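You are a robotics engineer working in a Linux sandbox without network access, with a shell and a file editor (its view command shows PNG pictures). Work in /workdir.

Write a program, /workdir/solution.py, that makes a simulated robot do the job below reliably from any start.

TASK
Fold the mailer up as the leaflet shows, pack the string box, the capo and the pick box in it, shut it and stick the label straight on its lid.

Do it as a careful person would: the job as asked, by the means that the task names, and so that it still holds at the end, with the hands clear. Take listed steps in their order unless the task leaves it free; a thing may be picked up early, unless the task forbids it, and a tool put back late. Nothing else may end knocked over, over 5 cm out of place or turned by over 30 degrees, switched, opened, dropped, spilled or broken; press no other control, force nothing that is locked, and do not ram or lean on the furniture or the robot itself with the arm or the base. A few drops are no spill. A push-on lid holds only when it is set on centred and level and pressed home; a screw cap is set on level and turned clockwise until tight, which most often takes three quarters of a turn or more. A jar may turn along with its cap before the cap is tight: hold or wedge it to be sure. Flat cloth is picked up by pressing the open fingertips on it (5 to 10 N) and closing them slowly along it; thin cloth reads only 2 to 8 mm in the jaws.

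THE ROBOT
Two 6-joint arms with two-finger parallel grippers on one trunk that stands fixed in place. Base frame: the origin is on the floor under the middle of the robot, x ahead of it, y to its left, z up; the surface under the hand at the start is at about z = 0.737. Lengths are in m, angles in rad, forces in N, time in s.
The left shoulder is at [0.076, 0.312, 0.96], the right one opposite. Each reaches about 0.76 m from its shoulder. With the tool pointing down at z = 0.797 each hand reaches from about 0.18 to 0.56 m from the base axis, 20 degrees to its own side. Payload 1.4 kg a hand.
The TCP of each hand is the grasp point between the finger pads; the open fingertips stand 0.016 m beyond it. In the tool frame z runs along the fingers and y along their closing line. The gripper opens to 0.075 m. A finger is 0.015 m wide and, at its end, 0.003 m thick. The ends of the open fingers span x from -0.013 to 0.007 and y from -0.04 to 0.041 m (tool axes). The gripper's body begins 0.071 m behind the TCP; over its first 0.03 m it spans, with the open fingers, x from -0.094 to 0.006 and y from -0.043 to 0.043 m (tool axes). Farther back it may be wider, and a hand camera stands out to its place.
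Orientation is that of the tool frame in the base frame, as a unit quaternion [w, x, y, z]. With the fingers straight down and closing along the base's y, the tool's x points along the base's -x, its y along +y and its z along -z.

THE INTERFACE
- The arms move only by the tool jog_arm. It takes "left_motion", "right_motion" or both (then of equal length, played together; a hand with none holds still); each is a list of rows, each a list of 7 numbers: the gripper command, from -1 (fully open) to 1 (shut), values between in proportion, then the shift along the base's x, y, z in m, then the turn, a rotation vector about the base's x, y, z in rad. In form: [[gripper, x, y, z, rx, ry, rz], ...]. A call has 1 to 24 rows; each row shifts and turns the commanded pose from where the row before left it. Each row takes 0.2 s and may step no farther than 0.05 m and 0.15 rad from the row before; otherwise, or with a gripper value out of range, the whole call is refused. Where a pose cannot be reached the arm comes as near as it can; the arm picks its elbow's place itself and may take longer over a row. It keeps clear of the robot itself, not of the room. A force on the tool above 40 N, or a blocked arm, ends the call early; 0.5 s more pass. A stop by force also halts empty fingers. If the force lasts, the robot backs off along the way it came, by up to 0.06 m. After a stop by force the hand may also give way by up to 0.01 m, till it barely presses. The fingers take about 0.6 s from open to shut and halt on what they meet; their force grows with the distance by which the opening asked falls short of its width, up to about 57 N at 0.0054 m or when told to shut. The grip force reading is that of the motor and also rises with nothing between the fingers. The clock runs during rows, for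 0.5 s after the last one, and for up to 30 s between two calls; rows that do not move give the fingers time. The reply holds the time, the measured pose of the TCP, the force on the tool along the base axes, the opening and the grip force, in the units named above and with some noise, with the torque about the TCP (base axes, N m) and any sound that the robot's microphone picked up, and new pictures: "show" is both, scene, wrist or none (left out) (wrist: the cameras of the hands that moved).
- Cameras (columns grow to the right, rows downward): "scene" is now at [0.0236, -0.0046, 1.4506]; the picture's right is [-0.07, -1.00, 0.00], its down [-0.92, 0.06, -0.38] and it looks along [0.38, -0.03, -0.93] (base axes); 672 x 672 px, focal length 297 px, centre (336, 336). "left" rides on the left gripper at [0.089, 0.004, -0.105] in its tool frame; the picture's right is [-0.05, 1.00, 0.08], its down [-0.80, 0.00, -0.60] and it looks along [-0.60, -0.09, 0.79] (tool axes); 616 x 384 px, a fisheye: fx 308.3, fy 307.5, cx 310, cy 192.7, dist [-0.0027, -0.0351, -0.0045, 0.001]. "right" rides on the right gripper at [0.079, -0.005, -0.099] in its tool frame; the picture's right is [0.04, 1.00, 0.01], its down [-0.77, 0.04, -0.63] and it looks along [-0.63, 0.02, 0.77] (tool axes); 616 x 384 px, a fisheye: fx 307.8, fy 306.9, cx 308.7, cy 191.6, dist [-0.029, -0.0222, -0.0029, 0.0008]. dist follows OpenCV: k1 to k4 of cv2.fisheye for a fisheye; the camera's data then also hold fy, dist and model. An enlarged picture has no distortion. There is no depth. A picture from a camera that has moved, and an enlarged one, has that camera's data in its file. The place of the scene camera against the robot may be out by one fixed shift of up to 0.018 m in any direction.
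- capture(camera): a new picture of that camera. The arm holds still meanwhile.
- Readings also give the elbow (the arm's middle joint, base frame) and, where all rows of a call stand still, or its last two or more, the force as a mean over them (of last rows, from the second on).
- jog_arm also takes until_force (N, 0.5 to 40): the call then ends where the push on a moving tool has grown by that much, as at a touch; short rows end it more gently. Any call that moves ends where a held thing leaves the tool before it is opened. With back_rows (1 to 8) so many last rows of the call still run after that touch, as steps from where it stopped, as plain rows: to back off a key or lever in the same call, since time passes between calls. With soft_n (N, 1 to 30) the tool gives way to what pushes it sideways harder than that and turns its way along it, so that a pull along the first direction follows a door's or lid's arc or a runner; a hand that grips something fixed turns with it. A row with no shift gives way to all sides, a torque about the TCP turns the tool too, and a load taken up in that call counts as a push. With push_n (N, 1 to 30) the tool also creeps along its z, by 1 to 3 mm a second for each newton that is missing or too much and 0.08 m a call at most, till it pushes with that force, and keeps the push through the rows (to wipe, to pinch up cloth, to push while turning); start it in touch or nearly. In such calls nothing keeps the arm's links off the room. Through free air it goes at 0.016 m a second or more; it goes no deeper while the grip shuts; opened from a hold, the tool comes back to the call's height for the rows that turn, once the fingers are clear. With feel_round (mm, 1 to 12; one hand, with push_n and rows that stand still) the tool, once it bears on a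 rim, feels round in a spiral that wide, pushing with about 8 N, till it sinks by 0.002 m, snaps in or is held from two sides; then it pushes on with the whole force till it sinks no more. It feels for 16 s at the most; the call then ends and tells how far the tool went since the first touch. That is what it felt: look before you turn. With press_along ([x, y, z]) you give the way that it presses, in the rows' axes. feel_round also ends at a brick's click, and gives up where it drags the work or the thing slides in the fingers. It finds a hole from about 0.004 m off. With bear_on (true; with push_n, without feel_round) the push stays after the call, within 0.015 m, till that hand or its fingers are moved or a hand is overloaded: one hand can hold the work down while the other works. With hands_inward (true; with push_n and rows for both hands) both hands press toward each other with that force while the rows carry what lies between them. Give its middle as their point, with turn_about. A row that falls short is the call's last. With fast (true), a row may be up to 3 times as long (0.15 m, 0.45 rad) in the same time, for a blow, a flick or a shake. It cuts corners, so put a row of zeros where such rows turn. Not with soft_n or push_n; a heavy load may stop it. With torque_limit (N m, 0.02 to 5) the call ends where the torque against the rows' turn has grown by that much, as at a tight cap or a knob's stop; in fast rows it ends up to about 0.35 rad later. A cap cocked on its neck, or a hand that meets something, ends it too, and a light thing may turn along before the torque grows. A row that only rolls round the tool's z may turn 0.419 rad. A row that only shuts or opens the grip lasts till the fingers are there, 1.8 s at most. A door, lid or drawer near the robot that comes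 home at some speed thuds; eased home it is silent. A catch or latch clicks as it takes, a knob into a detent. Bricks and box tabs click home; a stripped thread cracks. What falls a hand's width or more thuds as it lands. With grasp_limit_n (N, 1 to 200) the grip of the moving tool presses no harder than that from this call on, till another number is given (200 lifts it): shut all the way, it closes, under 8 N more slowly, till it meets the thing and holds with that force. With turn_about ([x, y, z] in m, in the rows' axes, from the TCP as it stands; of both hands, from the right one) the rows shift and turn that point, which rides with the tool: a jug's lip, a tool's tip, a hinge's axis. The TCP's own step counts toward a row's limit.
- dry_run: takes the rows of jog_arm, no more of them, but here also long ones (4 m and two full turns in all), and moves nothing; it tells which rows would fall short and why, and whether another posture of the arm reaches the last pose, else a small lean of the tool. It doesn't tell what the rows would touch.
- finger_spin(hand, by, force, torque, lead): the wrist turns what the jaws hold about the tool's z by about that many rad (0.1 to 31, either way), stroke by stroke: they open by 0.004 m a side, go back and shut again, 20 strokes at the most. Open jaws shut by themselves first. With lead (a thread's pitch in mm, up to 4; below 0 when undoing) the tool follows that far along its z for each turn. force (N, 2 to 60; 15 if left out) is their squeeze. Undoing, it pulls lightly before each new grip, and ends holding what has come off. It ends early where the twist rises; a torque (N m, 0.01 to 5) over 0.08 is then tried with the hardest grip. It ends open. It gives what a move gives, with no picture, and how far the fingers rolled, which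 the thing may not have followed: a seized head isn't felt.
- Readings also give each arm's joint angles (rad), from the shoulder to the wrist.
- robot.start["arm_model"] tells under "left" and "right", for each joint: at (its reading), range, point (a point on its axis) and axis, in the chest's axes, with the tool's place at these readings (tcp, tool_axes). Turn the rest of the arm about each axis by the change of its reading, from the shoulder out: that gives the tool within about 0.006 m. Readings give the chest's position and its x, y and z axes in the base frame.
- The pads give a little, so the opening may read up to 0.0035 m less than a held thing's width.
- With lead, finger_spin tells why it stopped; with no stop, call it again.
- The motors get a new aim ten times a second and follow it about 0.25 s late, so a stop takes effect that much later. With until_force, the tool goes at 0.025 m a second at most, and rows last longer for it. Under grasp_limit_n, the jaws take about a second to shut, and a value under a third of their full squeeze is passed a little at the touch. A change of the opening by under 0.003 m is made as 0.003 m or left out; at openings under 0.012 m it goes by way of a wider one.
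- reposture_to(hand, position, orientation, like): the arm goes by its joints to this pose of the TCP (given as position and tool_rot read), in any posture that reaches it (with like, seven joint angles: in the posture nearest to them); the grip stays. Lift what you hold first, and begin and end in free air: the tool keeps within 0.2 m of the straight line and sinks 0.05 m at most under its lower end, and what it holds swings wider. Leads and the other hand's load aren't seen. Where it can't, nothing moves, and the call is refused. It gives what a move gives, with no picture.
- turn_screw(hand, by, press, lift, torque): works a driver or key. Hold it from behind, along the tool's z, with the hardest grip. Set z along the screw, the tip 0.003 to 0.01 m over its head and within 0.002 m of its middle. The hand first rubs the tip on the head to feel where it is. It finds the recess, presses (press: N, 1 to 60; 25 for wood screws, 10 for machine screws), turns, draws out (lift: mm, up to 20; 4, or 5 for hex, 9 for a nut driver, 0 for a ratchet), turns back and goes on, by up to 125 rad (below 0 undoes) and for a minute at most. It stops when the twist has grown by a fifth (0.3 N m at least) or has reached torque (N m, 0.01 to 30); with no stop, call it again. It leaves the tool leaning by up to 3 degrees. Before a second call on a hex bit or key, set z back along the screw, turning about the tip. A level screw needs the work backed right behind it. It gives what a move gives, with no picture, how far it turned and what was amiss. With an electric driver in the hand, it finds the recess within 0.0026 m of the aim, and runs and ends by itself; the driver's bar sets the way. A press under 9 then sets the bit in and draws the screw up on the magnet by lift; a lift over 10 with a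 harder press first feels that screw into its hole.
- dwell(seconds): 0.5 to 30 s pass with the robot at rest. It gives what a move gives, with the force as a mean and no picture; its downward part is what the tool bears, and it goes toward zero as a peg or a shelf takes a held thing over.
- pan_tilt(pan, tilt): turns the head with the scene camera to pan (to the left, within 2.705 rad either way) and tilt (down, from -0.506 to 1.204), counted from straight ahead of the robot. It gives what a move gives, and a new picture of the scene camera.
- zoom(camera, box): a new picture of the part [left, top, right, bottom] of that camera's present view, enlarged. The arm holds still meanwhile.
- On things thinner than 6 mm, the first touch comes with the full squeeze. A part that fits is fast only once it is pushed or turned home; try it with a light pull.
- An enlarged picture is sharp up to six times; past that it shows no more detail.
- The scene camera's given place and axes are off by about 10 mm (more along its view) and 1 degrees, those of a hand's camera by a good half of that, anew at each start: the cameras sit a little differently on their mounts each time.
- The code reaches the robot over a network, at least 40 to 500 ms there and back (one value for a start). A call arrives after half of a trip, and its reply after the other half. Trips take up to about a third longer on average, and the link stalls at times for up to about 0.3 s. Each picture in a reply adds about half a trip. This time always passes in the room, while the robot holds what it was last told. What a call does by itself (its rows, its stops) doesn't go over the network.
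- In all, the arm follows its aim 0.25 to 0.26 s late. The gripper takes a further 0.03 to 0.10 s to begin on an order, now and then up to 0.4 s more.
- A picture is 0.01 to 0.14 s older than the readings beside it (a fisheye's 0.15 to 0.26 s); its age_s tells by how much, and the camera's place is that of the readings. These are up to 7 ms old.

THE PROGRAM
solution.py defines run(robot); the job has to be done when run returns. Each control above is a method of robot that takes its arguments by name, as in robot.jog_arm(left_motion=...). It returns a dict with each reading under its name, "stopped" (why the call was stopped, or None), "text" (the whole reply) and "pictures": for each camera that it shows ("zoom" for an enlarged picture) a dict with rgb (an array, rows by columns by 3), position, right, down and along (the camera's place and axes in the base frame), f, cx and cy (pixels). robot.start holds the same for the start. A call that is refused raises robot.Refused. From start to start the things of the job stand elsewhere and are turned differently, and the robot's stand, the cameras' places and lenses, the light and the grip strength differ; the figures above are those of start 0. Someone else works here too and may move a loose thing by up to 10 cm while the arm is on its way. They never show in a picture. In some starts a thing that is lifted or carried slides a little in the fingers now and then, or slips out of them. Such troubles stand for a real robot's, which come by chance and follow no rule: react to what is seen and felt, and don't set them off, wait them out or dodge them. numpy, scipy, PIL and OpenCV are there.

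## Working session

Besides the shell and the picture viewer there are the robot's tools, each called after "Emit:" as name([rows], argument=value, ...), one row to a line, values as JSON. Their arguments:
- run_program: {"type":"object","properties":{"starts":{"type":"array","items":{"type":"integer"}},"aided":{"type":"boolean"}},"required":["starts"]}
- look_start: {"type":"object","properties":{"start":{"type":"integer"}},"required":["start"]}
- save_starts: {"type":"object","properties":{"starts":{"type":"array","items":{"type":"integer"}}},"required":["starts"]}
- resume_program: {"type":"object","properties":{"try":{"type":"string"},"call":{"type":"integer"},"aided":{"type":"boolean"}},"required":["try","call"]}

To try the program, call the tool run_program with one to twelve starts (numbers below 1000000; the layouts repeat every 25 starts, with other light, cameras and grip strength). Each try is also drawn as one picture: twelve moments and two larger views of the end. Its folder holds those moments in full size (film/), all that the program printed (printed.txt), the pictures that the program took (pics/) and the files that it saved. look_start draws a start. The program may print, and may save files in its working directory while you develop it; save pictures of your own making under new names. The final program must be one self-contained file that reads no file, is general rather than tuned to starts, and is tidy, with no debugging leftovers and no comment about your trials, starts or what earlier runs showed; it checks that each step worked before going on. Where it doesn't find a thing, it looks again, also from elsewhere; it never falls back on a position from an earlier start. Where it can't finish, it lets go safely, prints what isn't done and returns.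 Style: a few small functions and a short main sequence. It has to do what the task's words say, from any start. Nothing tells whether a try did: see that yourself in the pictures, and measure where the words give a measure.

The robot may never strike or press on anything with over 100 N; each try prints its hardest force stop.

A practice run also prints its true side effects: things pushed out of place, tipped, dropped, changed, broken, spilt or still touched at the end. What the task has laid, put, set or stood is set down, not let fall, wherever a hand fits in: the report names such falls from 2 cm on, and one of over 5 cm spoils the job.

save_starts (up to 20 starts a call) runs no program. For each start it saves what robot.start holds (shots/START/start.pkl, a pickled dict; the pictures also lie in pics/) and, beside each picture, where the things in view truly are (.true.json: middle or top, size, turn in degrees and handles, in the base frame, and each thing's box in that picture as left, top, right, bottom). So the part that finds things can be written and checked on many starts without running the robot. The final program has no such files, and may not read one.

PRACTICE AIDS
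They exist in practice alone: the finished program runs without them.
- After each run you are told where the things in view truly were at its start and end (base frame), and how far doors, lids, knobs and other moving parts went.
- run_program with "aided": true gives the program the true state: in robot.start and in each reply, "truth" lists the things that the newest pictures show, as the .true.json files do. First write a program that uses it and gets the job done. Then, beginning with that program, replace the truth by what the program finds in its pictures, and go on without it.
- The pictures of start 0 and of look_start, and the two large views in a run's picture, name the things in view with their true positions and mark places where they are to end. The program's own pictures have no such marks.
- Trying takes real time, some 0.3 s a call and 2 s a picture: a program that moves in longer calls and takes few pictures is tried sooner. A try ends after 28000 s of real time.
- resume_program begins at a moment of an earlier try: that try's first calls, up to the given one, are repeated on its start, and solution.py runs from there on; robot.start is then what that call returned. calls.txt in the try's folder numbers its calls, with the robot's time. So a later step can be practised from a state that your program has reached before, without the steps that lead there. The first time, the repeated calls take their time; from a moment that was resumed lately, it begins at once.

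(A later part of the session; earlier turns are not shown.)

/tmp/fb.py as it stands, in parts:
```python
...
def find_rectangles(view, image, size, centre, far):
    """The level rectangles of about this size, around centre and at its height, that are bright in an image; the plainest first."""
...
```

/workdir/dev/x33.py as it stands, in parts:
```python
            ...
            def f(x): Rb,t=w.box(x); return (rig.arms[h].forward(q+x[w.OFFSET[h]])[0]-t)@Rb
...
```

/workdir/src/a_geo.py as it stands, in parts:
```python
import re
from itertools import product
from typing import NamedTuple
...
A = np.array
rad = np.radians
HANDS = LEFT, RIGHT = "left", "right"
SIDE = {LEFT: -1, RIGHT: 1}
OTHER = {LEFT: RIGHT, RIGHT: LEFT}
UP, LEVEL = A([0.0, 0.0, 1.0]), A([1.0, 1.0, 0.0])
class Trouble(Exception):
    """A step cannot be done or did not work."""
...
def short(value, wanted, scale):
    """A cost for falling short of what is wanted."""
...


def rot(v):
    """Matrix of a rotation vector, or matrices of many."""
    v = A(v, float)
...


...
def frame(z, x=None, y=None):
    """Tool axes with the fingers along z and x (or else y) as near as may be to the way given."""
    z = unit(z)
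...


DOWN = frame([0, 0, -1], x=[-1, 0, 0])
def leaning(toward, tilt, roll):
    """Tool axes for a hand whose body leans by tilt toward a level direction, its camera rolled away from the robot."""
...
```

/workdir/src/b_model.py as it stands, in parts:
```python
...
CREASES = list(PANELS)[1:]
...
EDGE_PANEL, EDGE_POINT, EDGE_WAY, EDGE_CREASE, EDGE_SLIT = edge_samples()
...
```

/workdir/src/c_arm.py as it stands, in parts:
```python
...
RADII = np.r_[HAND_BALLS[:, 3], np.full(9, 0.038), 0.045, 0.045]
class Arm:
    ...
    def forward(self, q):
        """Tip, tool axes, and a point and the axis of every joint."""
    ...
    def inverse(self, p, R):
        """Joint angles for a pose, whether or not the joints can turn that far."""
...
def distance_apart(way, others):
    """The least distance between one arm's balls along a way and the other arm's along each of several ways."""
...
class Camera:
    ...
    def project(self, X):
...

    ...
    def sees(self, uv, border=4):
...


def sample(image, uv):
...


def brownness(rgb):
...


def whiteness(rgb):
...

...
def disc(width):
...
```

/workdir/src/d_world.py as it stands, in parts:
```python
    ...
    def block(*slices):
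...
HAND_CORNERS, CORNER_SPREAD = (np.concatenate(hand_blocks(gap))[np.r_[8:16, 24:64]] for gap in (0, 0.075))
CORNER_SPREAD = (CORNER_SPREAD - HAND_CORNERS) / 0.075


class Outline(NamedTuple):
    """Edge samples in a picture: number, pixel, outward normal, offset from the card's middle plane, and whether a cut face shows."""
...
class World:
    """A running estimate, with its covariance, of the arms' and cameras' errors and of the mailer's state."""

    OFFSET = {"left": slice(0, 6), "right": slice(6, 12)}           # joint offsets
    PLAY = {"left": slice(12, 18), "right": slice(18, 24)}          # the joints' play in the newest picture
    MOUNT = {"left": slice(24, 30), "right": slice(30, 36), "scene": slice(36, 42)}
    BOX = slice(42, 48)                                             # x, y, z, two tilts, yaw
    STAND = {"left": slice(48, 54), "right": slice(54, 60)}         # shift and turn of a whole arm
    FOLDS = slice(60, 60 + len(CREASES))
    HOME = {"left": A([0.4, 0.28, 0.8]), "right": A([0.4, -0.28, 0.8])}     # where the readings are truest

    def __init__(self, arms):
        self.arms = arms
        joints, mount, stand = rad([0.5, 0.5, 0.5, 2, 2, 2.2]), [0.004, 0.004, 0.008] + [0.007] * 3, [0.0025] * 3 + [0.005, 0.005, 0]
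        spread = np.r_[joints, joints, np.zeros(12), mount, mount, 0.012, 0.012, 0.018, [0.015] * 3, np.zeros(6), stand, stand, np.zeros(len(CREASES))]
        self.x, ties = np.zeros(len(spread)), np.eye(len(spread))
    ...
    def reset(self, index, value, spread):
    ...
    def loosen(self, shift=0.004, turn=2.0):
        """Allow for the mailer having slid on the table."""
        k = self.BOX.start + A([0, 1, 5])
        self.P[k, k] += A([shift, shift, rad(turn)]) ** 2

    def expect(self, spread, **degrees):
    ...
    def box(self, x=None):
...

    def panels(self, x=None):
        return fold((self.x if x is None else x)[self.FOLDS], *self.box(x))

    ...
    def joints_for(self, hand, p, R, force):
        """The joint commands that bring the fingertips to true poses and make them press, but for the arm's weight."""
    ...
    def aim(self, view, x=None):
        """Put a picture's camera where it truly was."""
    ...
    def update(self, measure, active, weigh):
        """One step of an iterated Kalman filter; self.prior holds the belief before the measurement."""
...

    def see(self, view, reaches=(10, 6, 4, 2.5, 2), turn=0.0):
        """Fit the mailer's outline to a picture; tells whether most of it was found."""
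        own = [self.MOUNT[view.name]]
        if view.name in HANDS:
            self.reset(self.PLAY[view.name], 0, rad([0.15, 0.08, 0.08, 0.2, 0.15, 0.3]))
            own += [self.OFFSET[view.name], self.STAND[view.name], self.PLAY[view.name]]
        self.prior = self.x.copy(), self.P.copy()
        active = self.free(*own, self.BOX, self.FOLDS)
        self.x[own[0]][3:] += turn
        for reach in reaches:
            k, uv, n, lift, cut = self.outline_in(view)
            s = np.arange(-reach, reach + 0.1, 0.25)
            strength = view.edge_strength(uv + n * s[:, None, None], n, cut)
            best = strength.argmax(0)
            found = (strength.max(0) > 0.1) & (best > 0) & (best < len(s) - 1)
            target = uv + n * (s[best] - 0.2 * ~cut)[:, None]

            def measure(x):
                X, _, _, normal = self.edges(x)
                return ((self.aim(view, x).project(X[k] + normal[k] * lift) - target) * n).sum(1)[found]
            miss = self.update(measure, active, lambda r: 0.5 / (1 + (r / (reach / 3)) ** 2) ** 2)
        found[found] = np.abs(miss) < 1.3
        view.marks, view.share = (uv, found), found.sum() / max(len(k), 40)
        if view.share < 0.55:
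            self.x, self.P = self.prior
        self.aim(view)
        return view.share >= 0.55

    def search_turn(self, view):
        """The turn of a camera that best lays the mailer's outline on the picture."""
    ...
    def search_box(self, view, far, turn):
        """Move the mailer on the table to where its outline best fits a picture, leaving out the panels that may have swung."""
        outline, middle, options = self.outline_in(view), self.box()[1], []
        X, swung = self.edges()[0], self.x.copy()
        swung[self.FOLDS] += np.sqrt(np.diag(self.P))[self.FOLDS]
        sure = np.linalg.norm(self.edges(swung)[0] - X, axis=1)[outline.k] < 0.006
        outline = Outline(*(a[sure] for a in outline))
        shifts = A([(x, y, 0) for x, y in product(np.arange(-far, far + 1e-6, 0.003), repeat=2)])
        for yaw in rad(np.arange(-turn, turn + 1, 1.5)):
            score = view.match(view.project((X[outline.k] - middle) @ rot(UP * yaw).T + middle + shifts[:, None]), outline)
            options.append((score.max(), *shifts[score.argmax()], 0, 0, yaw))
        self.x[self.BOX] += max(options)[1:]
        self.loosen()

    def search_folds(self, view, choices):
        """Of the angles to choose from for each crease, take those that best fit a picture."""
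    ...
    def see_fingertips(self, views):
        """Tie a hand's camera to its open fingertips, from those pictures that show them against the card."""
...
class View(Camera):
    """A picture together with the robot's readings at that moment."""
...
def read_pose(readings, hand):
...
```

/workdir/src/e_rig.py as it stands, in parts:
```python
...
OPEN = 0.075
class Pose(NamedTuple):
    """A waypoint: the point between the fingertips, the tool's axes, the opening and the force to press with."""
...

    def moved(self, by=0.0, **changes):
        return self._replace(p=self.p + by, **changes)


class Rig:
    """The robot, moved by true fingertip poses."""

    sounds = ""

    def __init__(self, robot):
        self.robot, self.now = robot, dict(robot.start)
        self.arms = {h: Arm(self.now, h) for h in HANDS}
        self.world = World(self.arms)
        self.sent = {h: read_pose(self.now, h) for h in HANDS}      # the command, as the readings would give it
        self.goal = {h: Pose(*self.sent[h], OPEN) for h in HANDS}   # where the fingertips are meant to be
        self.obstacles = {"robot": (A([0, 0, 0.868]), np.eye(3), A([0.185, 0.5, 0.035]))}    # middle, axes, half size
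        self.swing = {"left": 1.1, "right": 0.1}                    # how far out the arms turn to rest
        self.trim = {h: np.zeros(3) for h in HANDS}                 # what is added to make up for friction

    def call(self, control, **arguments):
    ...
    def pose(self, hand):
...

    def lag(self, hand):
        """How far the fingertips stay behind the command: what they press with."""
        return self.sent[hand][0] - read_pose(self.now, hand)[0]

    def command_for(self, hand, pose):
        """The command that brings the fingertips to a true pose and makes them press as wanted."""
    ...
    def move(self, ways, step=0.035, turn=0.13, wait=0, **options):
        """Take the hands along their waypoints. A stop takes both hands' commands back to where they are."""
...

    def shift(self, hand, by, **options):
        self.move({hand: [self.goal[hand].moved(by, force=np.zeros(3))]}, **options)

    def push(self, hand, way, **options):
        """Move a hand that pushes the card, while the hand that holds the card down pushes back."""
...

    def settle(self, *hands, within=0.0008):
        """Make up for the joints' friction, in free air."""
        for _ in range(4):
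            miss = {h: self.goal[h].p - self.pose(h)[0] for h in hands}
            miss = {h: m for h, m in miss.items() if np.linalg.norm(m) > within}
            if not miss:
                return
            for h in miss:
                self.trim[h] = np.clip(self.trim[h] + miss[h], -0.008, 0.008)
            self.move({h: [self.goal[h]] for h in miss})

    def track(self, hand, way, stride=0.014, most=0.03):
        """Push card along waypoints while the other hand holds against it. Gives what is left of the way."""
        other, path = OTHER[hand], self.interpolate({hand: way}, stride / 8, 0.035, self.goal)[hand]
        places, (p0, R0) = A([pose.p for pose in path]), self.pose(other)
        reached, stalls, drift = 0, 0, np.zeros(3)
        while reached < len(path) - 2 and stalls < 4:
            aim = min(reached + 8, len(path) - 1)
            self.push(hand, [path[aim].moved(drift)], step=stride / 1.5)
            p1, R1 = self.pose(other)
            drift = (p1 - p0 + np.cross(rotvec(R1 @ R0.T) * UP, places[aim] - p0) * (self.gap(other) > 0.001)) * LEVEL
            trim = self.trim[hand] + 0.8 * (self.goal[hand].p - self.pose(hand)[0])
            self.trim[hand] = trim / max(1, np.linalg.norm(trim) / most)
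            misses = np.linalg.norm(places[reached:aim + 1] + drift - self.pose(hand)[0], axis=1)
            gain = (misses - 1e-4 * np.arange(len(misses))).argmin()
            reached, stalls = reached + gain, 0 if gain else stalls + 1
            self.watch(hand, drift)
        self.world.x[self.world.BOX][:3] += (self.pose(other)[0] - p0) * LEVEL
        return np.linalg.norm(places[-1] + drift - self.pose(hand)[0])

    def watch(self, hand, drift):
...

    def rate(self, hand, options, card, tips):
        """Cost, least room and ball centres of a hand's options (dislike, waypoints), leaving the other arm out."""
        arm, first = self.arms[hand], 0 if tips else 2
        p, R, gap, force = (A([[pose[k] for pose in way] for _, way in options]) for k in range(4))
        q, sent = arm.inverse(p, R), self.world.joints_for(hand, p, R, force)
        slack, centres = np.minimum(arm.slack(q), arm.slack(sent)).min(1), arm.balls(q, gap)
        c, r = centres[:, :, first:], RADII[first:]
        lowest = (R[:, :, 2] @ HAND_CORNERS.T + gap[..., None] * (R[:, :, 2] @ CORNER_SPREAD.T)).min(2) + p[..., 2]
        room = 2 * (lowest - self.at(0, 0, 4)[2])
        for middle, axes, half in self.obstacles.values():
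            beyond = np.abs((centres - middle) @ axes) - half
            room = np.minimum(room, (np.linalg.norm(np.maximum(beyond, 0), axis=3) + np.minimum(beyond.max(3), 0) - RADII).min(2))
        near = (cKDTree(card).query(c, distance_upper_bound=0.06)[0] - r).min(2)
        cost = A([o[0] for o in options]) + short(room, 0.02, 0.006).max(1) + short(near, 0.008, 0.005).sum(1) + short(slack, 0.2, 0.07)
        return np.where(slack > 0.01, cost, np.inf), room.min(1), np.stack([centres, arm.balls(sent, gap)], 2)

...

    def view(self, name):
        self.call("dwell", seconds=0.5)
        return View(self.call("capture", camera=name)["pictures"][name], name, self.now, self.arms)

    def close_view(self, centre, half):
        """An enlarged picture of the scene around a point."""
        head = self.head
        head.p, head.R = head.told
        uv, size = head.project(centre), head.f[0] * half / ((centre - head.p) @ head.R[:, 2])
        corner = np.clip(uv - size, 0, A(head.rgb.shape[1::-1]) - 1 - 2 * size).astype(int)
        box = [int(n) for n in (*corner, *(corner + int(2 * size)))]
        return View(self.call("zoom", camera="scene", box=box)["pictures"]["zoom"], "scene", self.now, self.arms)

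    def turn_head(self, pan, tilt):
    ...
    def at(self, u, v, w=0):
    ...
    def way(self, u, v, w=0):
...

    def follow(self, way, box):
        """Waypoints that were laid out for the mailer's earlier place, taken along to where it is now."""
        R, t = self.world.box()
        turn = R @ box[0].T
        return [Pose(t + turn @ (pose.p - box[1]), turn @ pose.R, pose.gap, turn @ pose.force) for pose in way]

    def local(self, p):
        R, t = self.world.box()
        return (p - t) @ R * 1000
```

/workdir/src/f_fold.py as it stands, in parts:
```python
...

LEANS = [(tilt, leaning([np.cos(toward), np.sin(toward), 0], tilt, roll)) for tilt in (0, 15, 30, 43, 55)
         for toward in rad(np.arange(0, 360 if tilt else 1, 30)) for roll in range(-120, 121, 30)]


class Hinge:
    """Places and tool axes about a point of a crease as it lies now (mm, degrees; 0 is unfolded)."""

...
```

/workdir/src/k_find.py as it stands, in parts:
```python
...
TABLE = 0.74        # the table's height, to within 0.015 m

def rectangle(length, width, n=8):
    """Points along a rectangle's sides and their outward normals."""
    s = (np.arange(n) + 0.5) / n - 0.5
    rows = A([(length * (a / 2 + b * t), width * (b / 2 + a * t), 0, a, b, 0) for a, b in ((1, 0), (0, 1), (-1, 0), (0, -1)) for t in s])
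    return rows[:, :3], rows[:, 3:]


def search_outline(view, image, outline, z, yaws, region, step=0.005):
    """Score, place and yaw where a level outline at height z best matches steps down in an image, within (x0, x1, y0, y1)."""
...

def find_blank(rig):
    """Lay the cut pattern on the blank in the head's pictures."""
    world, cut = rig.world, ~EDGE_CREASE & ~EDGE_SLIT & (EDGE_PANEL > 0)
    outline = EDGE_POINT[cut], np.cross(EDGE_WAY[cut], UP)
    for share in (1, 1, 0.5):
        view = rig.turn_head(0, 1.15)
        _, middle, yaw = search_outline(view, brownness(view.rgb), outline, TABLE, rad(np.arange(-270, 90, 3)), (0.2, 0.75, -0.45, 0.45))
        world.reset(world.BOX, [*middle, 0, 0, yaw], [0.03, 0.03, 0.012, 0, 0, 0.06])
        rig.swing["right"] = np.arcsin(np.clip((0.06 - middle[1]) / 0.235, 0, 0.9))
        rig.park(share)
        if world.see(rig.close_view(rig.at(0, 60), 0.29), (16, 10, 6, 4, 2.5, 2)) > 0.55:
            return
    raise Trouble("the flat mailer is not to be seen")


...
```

```bash
cd /workdir && python3 - <<'E'
s=open('src/e_rig.py').read()
s=s.replace('''class Rig:''','''class Way(list):
    """Waypoints in named stretches."""

    def __init__(self, **stretches):
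        super().__init__(pose for stretch in stretches.values() for pose in stretch)
        vars(self).update(stretches)

    def carried(self, R, t):
        return Way(**{name: [Pose(R @ pose.p + t, R @ pose.R, pose.gap, R @ pose.force) for pose in stretch]
                      for name, stretch in vars(self).items()})


class Block(NamedTuple):
    middle: np.ndarray
    axes: np.ndarray
    half: np.ndarray

    def distance(self, points):
        beyond = np.abs((points - self.middle) @ self.axes) - self.half
        return np.linalg.norm(np.maximum(beyond, 0), axis=-1) + np.minimum(beyond.max(-1), 0)


class Rig:''')
s=s.replace('''    def moved(self, by=0.0, **changes):
        return self._replace(p=self.p + by, **changes)
''','''    def moved(self, by=0.0, **changes):
        return self._replace(p=self.p + by, **changes)

    def eased(self, by=0.0, **changes):
        """The pose without its force."""
        return self.moved(by, force=np.zeros(3), **changes)

    def back(self, distance, **changes):
        """The pose drawn back along the fingers."""
        return self.eased(-distance * self.R[:, 2], **changes)
''')
s=s.replace('''        self.obstacles = {"robot": (A([0, 0, 0.868]), np.eye(3), A([0.185, 0.5, 0.035]))}    # middle, axes, half size
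        self.swing = {"left": 1.1, "right": 0.1}                    # how far out the arms turn to rest
''','''        self.obstacles = {"robot": Block(A([0, 0, 0.868]), np.eye(3), A([0.185, 0.5, 0.035]))}
        self.table = Block(np.zeros(3), np.eye(3), A([2, 2, 2]))    # the space over the table, until its edge is seen
''')
s=s.replace('''    def lag(self, hand):
        """How far the fingertips stay behind the command: what they press with."""
        return self.sent[hand][0] - read_pose(self.now, hand)[0]

''','')
s=s.replace('''    def shift(self, hand, by, **options):
        self.move({hand: [self.goal[hand].moved(by, force=np.zeros(3))]}, **options)

''','')
s=s.replace('''    def settle(self, *hands, within=0.0008):
        """Make up for the joints' friction, in free air."""
        for _ in range(4):
            miss = {h: self.goal[h].p - self.pose(h)[0] for h in hands}''','''    def settle(self, *hands, within=0.0015, most=0.008):
        """Make up for the joints' friction; a hand that presses down keeps its height."""
        for _ in range(4):
            miss = {h: (self.goal[h].p - self.pose(h)[0]) * (LEVEL if self.goal[h].force.any() else 1) for h in hands}''')
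s=s.replace("-0.008, 0.008)","-most, most)")
s=s.replace('''"""Push card along waypoints while the other hand holds against it. Gives what is left of the way."""''','''"""Push card along waypoints, making up for what the hand stays behind, while the other hand holds against it."""''')
s=s.replace('''        return np.linalg.norm(places[-1] + drift - self.pose(hand)[0])
''','')
a=s.index('    def rate('); b=s.index('    def view(')
s=s[:a]+'''    def room(self, points):
        return np.min([block.distance(points) for block in self.obstacles.values()], 0)

    def rate(self, hand, options, card, tips=False):
        """Costs and ball centres of a hand's options (dislike, waypoints), leaving the other arm out."""
        arm, first = self.arms[hand], 0 if tips else 2
        p, R, gap, force = (A([[pose[k] for pose in way] for _, way in options]) for k in range(4))
        q, sent = arm.inverse(p, R), self.world.joints_for(hand, p, R, force)
        slack, centres = np.minimum(arm.slack(q), arm.slack(sent)).min(1), arm.balls(q, gap)
        lowest = (R[:, :, 2] @ HAND_CORNERS.T + gap[..., None] * (R[:, :, 2] @ CORNER_SPREAD.T)).min(2) + p[..., 2]
        support = np.where(force[..., 2] < -1, -self.table.distance(p), 1)
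        room = np.min([2 * (lowest - self.at(0, 0, 4)[2]), (self.room(centres) - RADII).min(2), support], (0, 2))
        cost, fit = np.full(len(options), np.inf), (slack > 0.01) & (room > -0.003)
        near = (cKDTree(card).query(centres[fit, :, first:], distance_upper_bound=0.06)[0] - RADII[first:]).min(2)
        cost[fit] = short(near, 0.008, 0.005).sum(1)
        cost += A([o[0] for o in options]) + short(room, 0.02, 0.006) + short(slack, 0.2, 0.07)
        return cost, np.stack([centres, arm.balls(sent, gap)], 2)

    def weigh(self, plans, tips=False, least=np.inf):
        """The least cost of the hands' plans (options, card to keep clear of) together, and the ways that have it."""
        plans, rated, ways = {**plans, **{h: ([(0, [self.goal[h]])], None) for h in HANDS if h not in plans}}, [], None
        for hand, (options, card) in plans.items():
            cost, balls = self.rate(hand, options, [-UP] if card is None else card, tips)
            rated.append((hand, np.zeros(1) if card is None else cost, balls))
            if rated[-1][1].min() >= least:
                return np.inf, None
        (one, cost1, balls1), (two, cost2, balls2) = sorted(rated, key=lambda r: len(r[1]))
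        for i in np.argsort(cost1)[:30]:
            for rivals in np.array_split(np.argsort(cost2), 1 + len(cost2) // 100):
                rivals = rivals[cost1[i] + cost2[rivals] < least]
                if not len(rivals):
                    break
                apart = distance_apart(balls1[i], balls2[rivals])
                cost = np.where(apart > -0.003, cost1[i] + cost2[rivals] + short(apart, 0.04, 0.006), np.inf)
                if cost.min() < least:
                    least, ways = cost.min(), {one: plans[one][0][i][1], two: plans[two][0][rivals[cost.argmin()]][1]}
        return (least, ways) if ways else (np.inf, None)

    def best(self, plans, tips=False):
        ways = self.weigh(plans, tips)[1]
        if not ways:
            raise Trouble("the arms have no room for a move")
        return {h: ways[h] for h in plans}

    def travel(self, targets):
        """Take the hands to these poses through free air."""
        def ways(hand):
            arm, a, b = self.arms[hand], self.goal[hand], targets[hand]
            q0, q1 = arm.inverse(a.p, a.R), arm.inverse(b.p, b.R)
            for lift, aside, fold_in in product((0, 0.07, 0.15, 0.25, 0.4, 0.6), (0, 0.15, 0.35), (0, 0.5, 1)):
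                detour = A([-aside, -lift * (1 + fold_in), lift * fold_in * 1.2, 0, 0, 0])
                q = q0 + np.outer([0, 0, 0.15, 0.3, 0.5, 0.7, 0.85, 1, 1], q1 - q0) + np.outer([0.5, *[1] * 7, 0.5], detour)
                q = np.clip(q, arm.range[:, 0] + 0.13, arm.range[:, 1] - 0.13)
                yield 4 * np.abs(detour).sum(), [Pose(p, R, b.gap) for p, R in zip(*arm.forward(q)[:2])] + [b]
        moving = [h for h in targets if not np.allclose(targets[h].p, self.goal[h].p)]
        if moving:
            self.trim.update({h: np.zeros(3) for h in moving})
            self.move(self.best({h: (list(ways(h)), self.world.card()) for h in moving}, tips=True), step=0.045, turn=0.145)

    def parked(self, hand, swing=0.9):
        """A pose out of the head's sight of the table, turned as near to this far outward as there is room."""
        options = [(3 * abs(angle - swing), [Pose(self.arms[hand].points[0] * LEVEL + turn @ [0.235, 0, 0.95], turn @ DOWN, OPEN)])
                   for angle in np.arange(-0.7, 1.3, 0.1) for turn in [rot(-UP * SIDE[hand] * angle)]]
        return options[self.rate(hand, options, [-UP])[0].argmin()][1][0]

    def park(self, swing=0.9):
        self.travel({h: self.parked(h, swing) for h in HANDS})

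'''+s[b:]
s=s.replace('''        return View(self.call("capture", camera=name)["pictures"][name], name, self.now, self.arms)''','''        return self.world.aim(View(self.call("capture", camera=name)["pictures"][name], name, self.now, self.arms))''')
s=s.replace('''        return View(self.call("zoom", camera="scene", box=box)["pictures"]["zoom"], "scene", self.now, self.arms)''','''        return self.world.aim(View(self.call("zoom", camera="scene", box=box)["pictures"]["zoom"], "scene", self.now, self.arms))''')
a=s.index('    def follow('); b=s.index('    def local(')
s=s[:a]+s[b:]
open('src/e_rig.py','w').write(s)

s=open('src/d_world.py').read()
s=s.replace('''    STAND = {''','''    PLACE = [42, 43, 47]                                            # x, y, yaw
    STAND = {''',1)
s=s.replace('''        k = self.BOX.start + A([0, 1, 5])
        self.P[k, k] +=''','''        self.P[self.PLACE, self.PLACE] +=''')
s=s.replace('''    def panels(self''','''    def moved_since(self, box):
        """The rigid motion from an earlier place of the mailer to its present one."""
        R, t = self.box()
        return R @ box[0].T, t - R @ box[0].T @ box[1]

    def panels(self''')
open('src/d_world.py','w').write(s)

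s=open('src/k_find.py').read()
s=s[:s.index('def find_blank')]
s=s.replace('''

def rectangle(''','''LABEL_HEIGHT = 0.0744
# The things to pack: size, and weights of log red, green and blue whose least sum marks the colour.
ITEMS = {"string box": ((0.086, 0.043, 0.020), [(1, -1, 0), (0.6, 0, -0.6)]),
         "pick box": ((0.055, 0.038, 0.020), [(-1, 1, 0), (0, 1, -1)]),
         "capo": ((0.070, 0.040, 0.022), [(-1, 0, 1), (0, -1, 1)])}
NAME_FIELD = A([0.885, 0.455])      # the share of their length and width that the white field on top takes up


def rectangle(''',1)
s+='''def find_rectangles(view, image, size, centre, far):
    """The level rectangles of about this size, around centre and at its height, that are bright in an image; the plainest first."""
    step = max(far / 400, size[1] / 100)
    grid = centre + np.stack(np.meshgrid(*[np.arange(-far, far, step)] * 2, 0), -1)[:, :, 0]
    uv, found = view.project(grid), []
    plan = np.where(view.sees(uv), sample(image, uv), image.min())
    for level in np.arange(np.percentile(image, 20), plan.max(), 0.03):
        for outline in cv2.findContours((plan > level).astype(np.uint8), cv2.RETR_LIST, cv2.CHAIN_APPROX_SIMPLE)[0]:
            if not 0.7 < -cv2.contourArea(outline, True) * step ** 2 / np.prod(size) < 1.5:
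                continue
            corner = outline.min((0, 1)) - 1
            solid = cv2.fillPoly(np.zeros(np.ptp(outline, (0, 1))[::-1] + 3, np.uint8), [outline - corner], 1)
            solid = np.argwhere(cv2.morphologyEx(solid, cv2.MORPH_OPEN, disc(size[1] / 4 / step)).T) + corner
            (x, y), (a, b), yaw = cv2.minAreaRect(solid if len(solid) else corner[None])
            sides = A([max(a, b), min(a, b), 0]) * step
            if np.abs(sides[:2] / size - 1).max() < 0.17 and len(solid) > 0.9 * (a + 0.5) * (b + 0.5):
                found.append(Block(grid[0, 0] + [x * step, y * step, 0], rot(UP * rad((yaw + 90 * (a >= b)) % 180 - 90)), sides / 2))
    groups = {tuple(k for k, b in enumerate(found) if np.linalg.norm(b.middle - a.middle) < size[1] / 2) for a in found}
    return [found[group[len(group) // 2]] for group in sorted(groups, key=len, reverse=True) if len(group) > 2]


def find_label(view, centre, far):
    return next(iter(find_rectangles(view, whiteness(view.rgb), (0.09, 0.06), centre + UP * LABEL_HEIGHT, far)), None)


def find_item(name, view, centre, far):
    """Find a box by the white field on its top and the colour of its rim."""
    (*size, height), weights = ITEMS[name]
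    colour, found = (np.log(view.rgb + 8.0) @ A(weights).T).min(2), [(0, None)]
    fields = find_rectangles(view, whiteness(view.rgb), size * NAME_FIELD, centre + UP * (height + 0.004), far)
    for (middle, axes, half), side in product(fields, (1, -1)):
        half = A([*half[:2] / NAME_FIELD, height / 2])
        middle = middle + axes @ (half * [0, 0.3 * side, -1])
        rim, out = (a @ axes.T for a in rectangle(*2 * half[:2] - 0.004))
        rim += middle - np.outer(np.sign(((view.p - middle - rim) * out).sum(1)), UP * half[2])
        tints = sample(colour, view.project(rim))
        if np.percentile(tints, 75) > 0.2:
            found.append((tints.mean(), Block(middle, axes, half)))
    return max(found, key=lambda f: f[0])[1]


def locate(rig, name, near):
    """Find a thing with the head's camera: first near a place, then all over the table, with the arms here and there."""
    find, table = find_label if name == "label" else partial(find_item, name), rig.at(0, 0) * UP
    spots = sorted(([0.52, y, 0] for y in (0.65, 0.35, 0.05, -0.25, -0.55)), key=lambda spot: abs(spot[1] - near[1]))
    for swing, count in ((0.9, 2), (-0.4, 5), (0.9, 5), (0.3, 5)):
        rig.park(swing)
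        for centre in A([near * LEVEL] + spots[:count]) + table:
            found = find(rig.close_view(centre, 0.25), centre, 0.27)
            if found:
                return found
    raise Trouble(f"the {name} is not to be seen")


def find_border(view, image, z, length, region):
    """The space beyond the line across the table at which an image steps up."""
    line = np.outer(np.linspace(-0.5, 0.5, 41), [0, length, 0])
    _, middle, yaw = search_outline(view, image, (line, 0 * line + [-1, 0, 0]), z, rad(np.arange(-27, 28, 1.5)), region)
    return Block(middle + rot(UP * yaw) @ [0.5, 0, 0], rot(UP * yaw), A([0.5, length, 0.3]))


def note_label(rig, label):
    rig.obstacles["label"] = label
    rig.obstacles["feeder"] = Block(label.middle + label.axes @ [0.038, 0, -0.037], label.axes, A([0.06, 0.061, 0.037]))
    rig.obstacles["room"] = Block(label.middle + label.axes @ [0, -0.74, 0], label.axes, A([1, 0.5, 0.23]))


def survey(rig):
    """Find what stands on the table, and its front edge."""
    things, middle = rig.obstacles, rig.at(0, 0)
    note_label(rig, locate(rig, "label", middle + [0.09, -0.31, 0]))
    near = middle + [0.05, 0.33, 0]
    for name in ITEMS:
        things[name] = locate(rig, name, near)
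        near = things[name].middle * LEVEL + middle * UP
    view, row = rig.close_view(near, 0.25), things["pick box"].middle - things["string box"].middle
    trays = [tray for tray in find_rectangles(view, brownness(view.rgb), (0.28, 0.17), near + UP * 0.005, 0.25) if tray.distance(near) < 0.02]
    tray = trays[0] if trays else Block(near, frame(UP, x=row), A([0.15, 0.095, 0]))
    things["tray"] = tray._replace(half=tray.half + UP * 0.005)
    view, y = rig.close_view(middle + [0.1, 0, 0], 0.5), middle[1]
    rig.table = find_border(view, -brownness(view.rgb), middle[2], 0.8, (0.17, middle[0] - 0.05, y - 0.01, y + 0.01))
    things["leaflet"] = find_border(view, whiteness(view.rgb), middle[2], 0.36, (middle[0] + 0.2, middle[0] + 0.5, y - 0.2, y + 0.2))


def find_blank(rig):
    """Lay the cut pattern on the blank in the head's pictures."""
    world, cut = rig.world, ~EDGE_CREASE & ~EDGE_SLIT & (EDGE_PANEL > 0)
    outline = EDGE_POINT[cut], np.cross(EDGE_WAY[cut], UP)
    for swing in (0.9, 0.9, 0.3):
        view = rig.turn_head(0, 1.15)
        _, middle, yaw = search_outline(view, brownness(view.rgb), outline, TABLE, rad(np.arange(-270, 90, 3)), (0.2, 0.75, -0.45, 0.45))
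        world.reset(world.BOX, [*middle, 0, 0, yaw], [0.03, 0.03, 0.012, 0, 0, 0.06])
        rig.obstacles.setdefault("room", Block(middle - [0, 0.98, 0], np.eye(3), A([1, 0.5, 0.3])))
        rig.park(swing)
        if world.see(rig.close_view(rig.at(0, 60), 0.29), WIDE):
            return
    raise Trouble("the flat mailer is not to be seen")


def calibrate(rig, hand):
    """Show the blank to a hand's camera from many sides, to learn where that hand truly is."""
    world, arm, poses = rig.world, rig.arms[hand], []
    for (u, v), (tilt, R) in product(((-50, 0), (50, 0), (0, 60), (0, 130)), LEANS):
        sight = R @ [-0.089, 0, 0.121]
        if tilt < 50 and sight[2] < -0.09:
            poses.append(Pose(rig.at(u, v) + sight * 0.09 / sight[2], R, OPEN))
    cost, balls = rig.rate(hand, [(0, [pose]) for pose in poses], world.card())
    poses = [pose for pose, c, room in zip(poses, cost, rig.room(balls) - RADII) if c < 0.5 and room.min() > 0.05]
    joints = A([arm.inverse(pose.p, pose.R) for pose in poses]) * [1.5, 1, 1, 1, 1.5, 0.7]
    visited, views = [np.linalg.norm(joints - joints.mean(0), axis=1).argmin()], []
    while len(views) < 8 and len(visited) < 14:
        rig.travel({hand: poses[visited[-1]], OTHER[hand]: rig.parked(OTHER[hand])})
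        view = rig.view(hand)
        if world.see(view, WIDE, world.search_turn(view)):
            views.append(view)
        apart = np.linalg.norm(joints[:, None] - joints[visited], axis=2)
        visited.append((apart.min(1) - 0.25 * apart[:, -1]).argmax())
    return len(views) > 5 and world.see_fingertips(views)


def get_bearings(rig):
    """Find everything and learn the errors of the arms and cameras, over again if the blank does not stay where it was."""
    for _ in range(3):
        rig.world = World(rig.arms)
        find_blank(rig)
        survey(rig)
        if all(calibrate(rig, hand) for hand in HANDS):
            rig.park()
            if rig.world.see(rig.close_view(rig.at(0, 60), 0.29)):
                rig.world.reset(slice(None), rig.world.x, 0)
                return survey(rig)
    raise Trouble("the cameras do not agree on where the blank lies")


def look(rig, *searches):
    """Find the mailer again with the head's camera. Each search holds, for some creases, the angles to choose from."""
    world = rig.world
    worked = (world.x[world.FOLDS] > rad(25)) | (A(CREASES) == "lid") & (world.angle("back") > 25)
    world.reset(world.FOLDS, world.x[world.FOLDS], rad(1.5) * worked)
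    before = world.x.copy(), world.P.copy()
    for far, turn in ((0.024, 7.5), (0.12, 30)):
        view = rig.close_view(rig.at(0, 50, 30), 0.25 + far)
        world.expect(30, **{name: np.mean(angles) for choices in searches for name, angles in choices.items()})
        world.search_box(view, far, turn)
        for choices in searches:
            world.search_folds(view, choices)
        if world.see(view):
            return
        world.x, world.P = (a.copy() for a in before)
    raise Trouble("the mailer is not to be made out")
'''
open('src/f_find.py','w').write(s)
import os; os.remove('src/k_find.py')
s=open('src/d_world.py').read()
s=s.replace("def see(self, view, reaches=(10, 6, 4, 2.5, 2), turn=0.0)","def see(self, view, reaches=WIDE[1:], turn=0.0)")
s=s.replace('''CORNER_SPREAD = (CORNER_SPREAD - HAND_CORNERS) / 0.075
''','''CORNER_SPREAD = (CORNER_SPREAD - HAND_CORNERS) / 0.075
WIDE = 16, 10, 6, 4, 2.5, 2         # how far an edge is sought in each round of a fit, in pixels
''')
s=s.replace("outline = Outline(*(a[sure] for a in outline))","outline = Outline(*(a[sure][::int(far / 0.02)] for a in outline))")
open('src/d_world.py','w').write(s)
s=open('src/a_geo.py').read()
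s=s.replace("from itertools import product","from functools import partial\nfrom itertools import product")
s=s.rstrip()+'''


LEANS = [(tilt, leaning([np.cos(toward), np.sin(toward), 0], tilt, roll)) for tilt in (0, 15, 30, 43, 55)
         for toward in rad(np.arange(0, 360 if tilt else 1, 30)) for roll in range(-120, 121, 30)]
'''
open('src/a_geo.py','w').write(s)
E
cat /tmp/gA.txt | tail -3
```

```text
 0.18 0.39 12  5  7  -  -  1 12  4  2 |  -  5  1  -  -  2  7  4  2 |  - 11  1 10  1  2  5  - 23
 0.18 0.43  -  4 11  -  -  2  -  4  2 |  -  4  2  -  -  2 10  4  2 |  -  6  1 11  1  2  5  5  2
 0.18 0.47  -  4  -  -  -  2  -  4  2 |  4  5 10  -  -  2 60  4  2 |  5  8  1  -  1  2  5  4  2
```

```bash
cd /workdir && ls -la src dev | head -100 && wc -l src/*.py && cat mo mk.py
```

```text
dev:
total 236
drwxr-xr-x 2 agent agent  4096 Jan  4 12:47 .
drwxr-xr-x 9 agent agent  4096 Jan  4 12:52 ..
-rw-r--r-- 1 agent agent  5257 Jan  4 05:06 base.py
-rw-r--r-- 1 agent agent  3449 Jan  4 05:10 cal1.py
-rw-r--r-- 1 agent agent  2831 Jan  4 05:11 cal2.py
-rw-r--r-- 1 agent agent  1473 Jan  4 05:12 cal3.py
-rw-r--r-- 1 agent agent  1818 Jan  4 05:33 cal4.py
-rw-r--r-- 1 agent agent 13267 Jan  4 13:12 dbg.py
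-rw-r--r-- 1 agent agent  1235 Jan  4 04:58 e1.py
-rw-r--r-- 1 agent agent  1045 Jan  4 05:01 e2.py
-rw-r--r-- 1 agent agent  1238 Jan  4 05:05 e3.py
-rw-r--r-- 1 agent agent   990 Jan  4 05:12 fr.py
-rw-r--r-- 1 agent agent   503 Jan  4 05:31 lib.py
-rw-r--r-- 1 agent agent  2453 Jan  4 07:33 mock.py
-rw-r--r-- 1 agent agent  1225 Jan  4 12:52 off.py
-rw-r--r-- 1 agent agent  2634 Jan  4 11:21 old_lid.py
-rw-r--r-- 1 agent agent  1137 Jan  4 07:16 probe.py
-rw-r--r-- 1 agent agent   895 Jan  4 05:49 reach.py
-rw-r--r-- 1 agent agent   845 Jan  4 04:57 rect.py
-rw-r--r-- 1 agent agent   758 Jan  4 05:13 tips.py
-rw-r--r-- 1 agent agent  1365 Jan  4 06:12 top.py
-rw-r--r-- 1 agent agent  3428 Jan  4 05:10 vis.py
-rw-r--r-- 1 agent agent  1428 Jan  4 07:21 x1.py
-rw-r--r-- 1 agent agent   529 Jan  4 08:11 x10.py
-rw-r--r-- 1 agent agent  1547 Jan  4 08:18 x11.py
-rw-r--r-- 1 agent agent  1028 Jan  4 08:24 x12.py
-rw-r--r-- 1 agent agent  1069 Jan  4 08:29 x13.py
-rw-r--r-- 1 agent agent   728 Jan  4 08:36 x14.py
-rw-r--r-- 1 agent agent  1270 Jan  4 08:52 x15.py
-rw-r--r-- 1 agent agent  1089 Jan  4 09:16 x16.py
-rw-r--r-- 1 agent agent  1191 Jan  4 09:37 x17.py
-rw-r--r-- 1 agent agent   883 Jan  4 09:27 x18.py
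-rw-r--r-- 1 agent agent   931 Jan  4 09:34 x19.py
-rw-r--r-- 1 agent agent  1402 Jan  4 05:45 x2.py
-rw-r--r-- 1 agent agent   352 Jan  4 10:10 x20.py
-rw-r--r-- 1 agent agent  1270 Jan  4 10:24 x21.py
-rw-r--r-- 1 agent agent   252 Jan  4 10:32 x22.py
-rw-r--r-- 1 agent agent  1101 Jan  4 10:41 x23.py
-rw-r--r-- 1 agent agent   553 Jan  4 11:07 x24.py
-rw-r--r-- 1 agent agent   632 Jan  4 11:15 x25.py
-rw-r--r-- 1 agent agent   745 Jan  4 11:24 x26.py
-rw-r--r-- 1 agent agent   181 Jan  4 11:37 x27.py
-rw-r--r-- 1 agent agent   188 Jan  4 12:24 x28.py
-rw-r--r-- 1 agent agent   535 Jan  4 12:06 x29.py
-rw-r--r-- 1 agent agent  1163 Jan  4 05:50 x3.py
-rw-r--r-- 1 agent agent   549 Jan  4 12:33 x30.py
-rw-r--r-- 1 agent agent  1161 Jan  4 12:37 x31.py
-rw-r--r-- 1 agent agent  1041 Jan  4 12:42 x32.py
-rw-r--r-- 1 agent agent  1712 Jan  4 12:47 x33.py
-rw-r--r-- 1 agent agent  1640 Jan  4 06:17 x4.py
-rw-r--r-- 1 agent agent  2021 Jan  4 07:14 x5.py
-rw-r--r-- 1 agent agent  1536 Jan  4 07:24 x6.py
-rw-r--r-- 1 agent agent  1456 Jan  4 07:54 x7.py
-rw-r--r-- 1 agent agent   804 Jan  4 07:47 x8.py
-rw-r--r-- 1 agent agent   824 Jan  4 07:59 x9.py

src:
total 108
drwxr-xr-x 2 agent agent  4096 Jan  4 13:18 .
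drwxr-xr-x 9 agent agent  4096 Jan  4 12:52 ..
-rw-r--r-- 1 agent agent  1864 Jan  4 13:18 a_geo.py
-rw-r--r-- 1 agent agent  4151 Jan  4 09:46 b_model.py
-rw-r--r-- 1 agent agent  7836 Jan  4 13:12 c_arm.py
-rw-r--r-- 1 agent agent 17129 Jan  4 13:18 d_world.py
-rw-r--r-- 1 agent agent 14242 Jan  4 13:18 e_rig.py
-rw-r--r-- 1 agent agent 10785 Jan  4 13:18 f_find.py
-rw-r--r-- 1 agent agent  6344 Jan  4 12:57 f_fold.py
-rw-r--r-- 1 agent agent  4292 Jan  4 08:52 g_walls.py
-rw-r--r-- 1 agent agent  5878 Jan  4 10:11 h_sides.py
-rw-r--r-- 1 agent agent  2023 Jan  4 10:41 i_pack.py
-rw-r--r-- 1 agent agent  3342 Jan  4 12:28 j_lid.py
   63 src/a_geo.py
   81 src/b_model.py
  150 src/c_arm.py
  310 src/d_world.py
  270 src/e_rig.py
  185 src/f_find.py
  124 src/f_fold.py
   64 src/g_walls.py
   96 src/h_sides.py
   37 src/i_pack.py
   49 src/j_lid.py
 1429 total
#!/bin/sh
./mk.py "$@" && python3 dev/mock.py ${S:-13} | grep -E "plan|mock|ERR|!|why"
#!/usr/bin/env python3
# mk.py EXP [RUN MARK]: build solution.py from src + dev/dbg.py + dev/EXP.py (+ embedded state)
import sys,glob,os,pickle,zlib,base64
from m import rundir
s=''.join(open(f).read()+'\n' for f in sorted(glob.glob('src/*.py')))+open('dev/dbg.py').read()+'\n'
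if len(sys.argv)>2:
    d=rundir(sys.argv[2]); b=open(f'{d}/mark_{sys.argv[3]}.pkl','rb').read()
    s+='STATE=%r\n'%base64.b64encode(zlib.compress(b)); print('resume',os.path.basename(d),'call',pickle.loads(b)['n'])
else: s+='STATE=None\n'
s+=open(f'dev/{sys.argv[1]}.py').read()
open('solution.py','w').write(s); compile(s,'s','exec')
```

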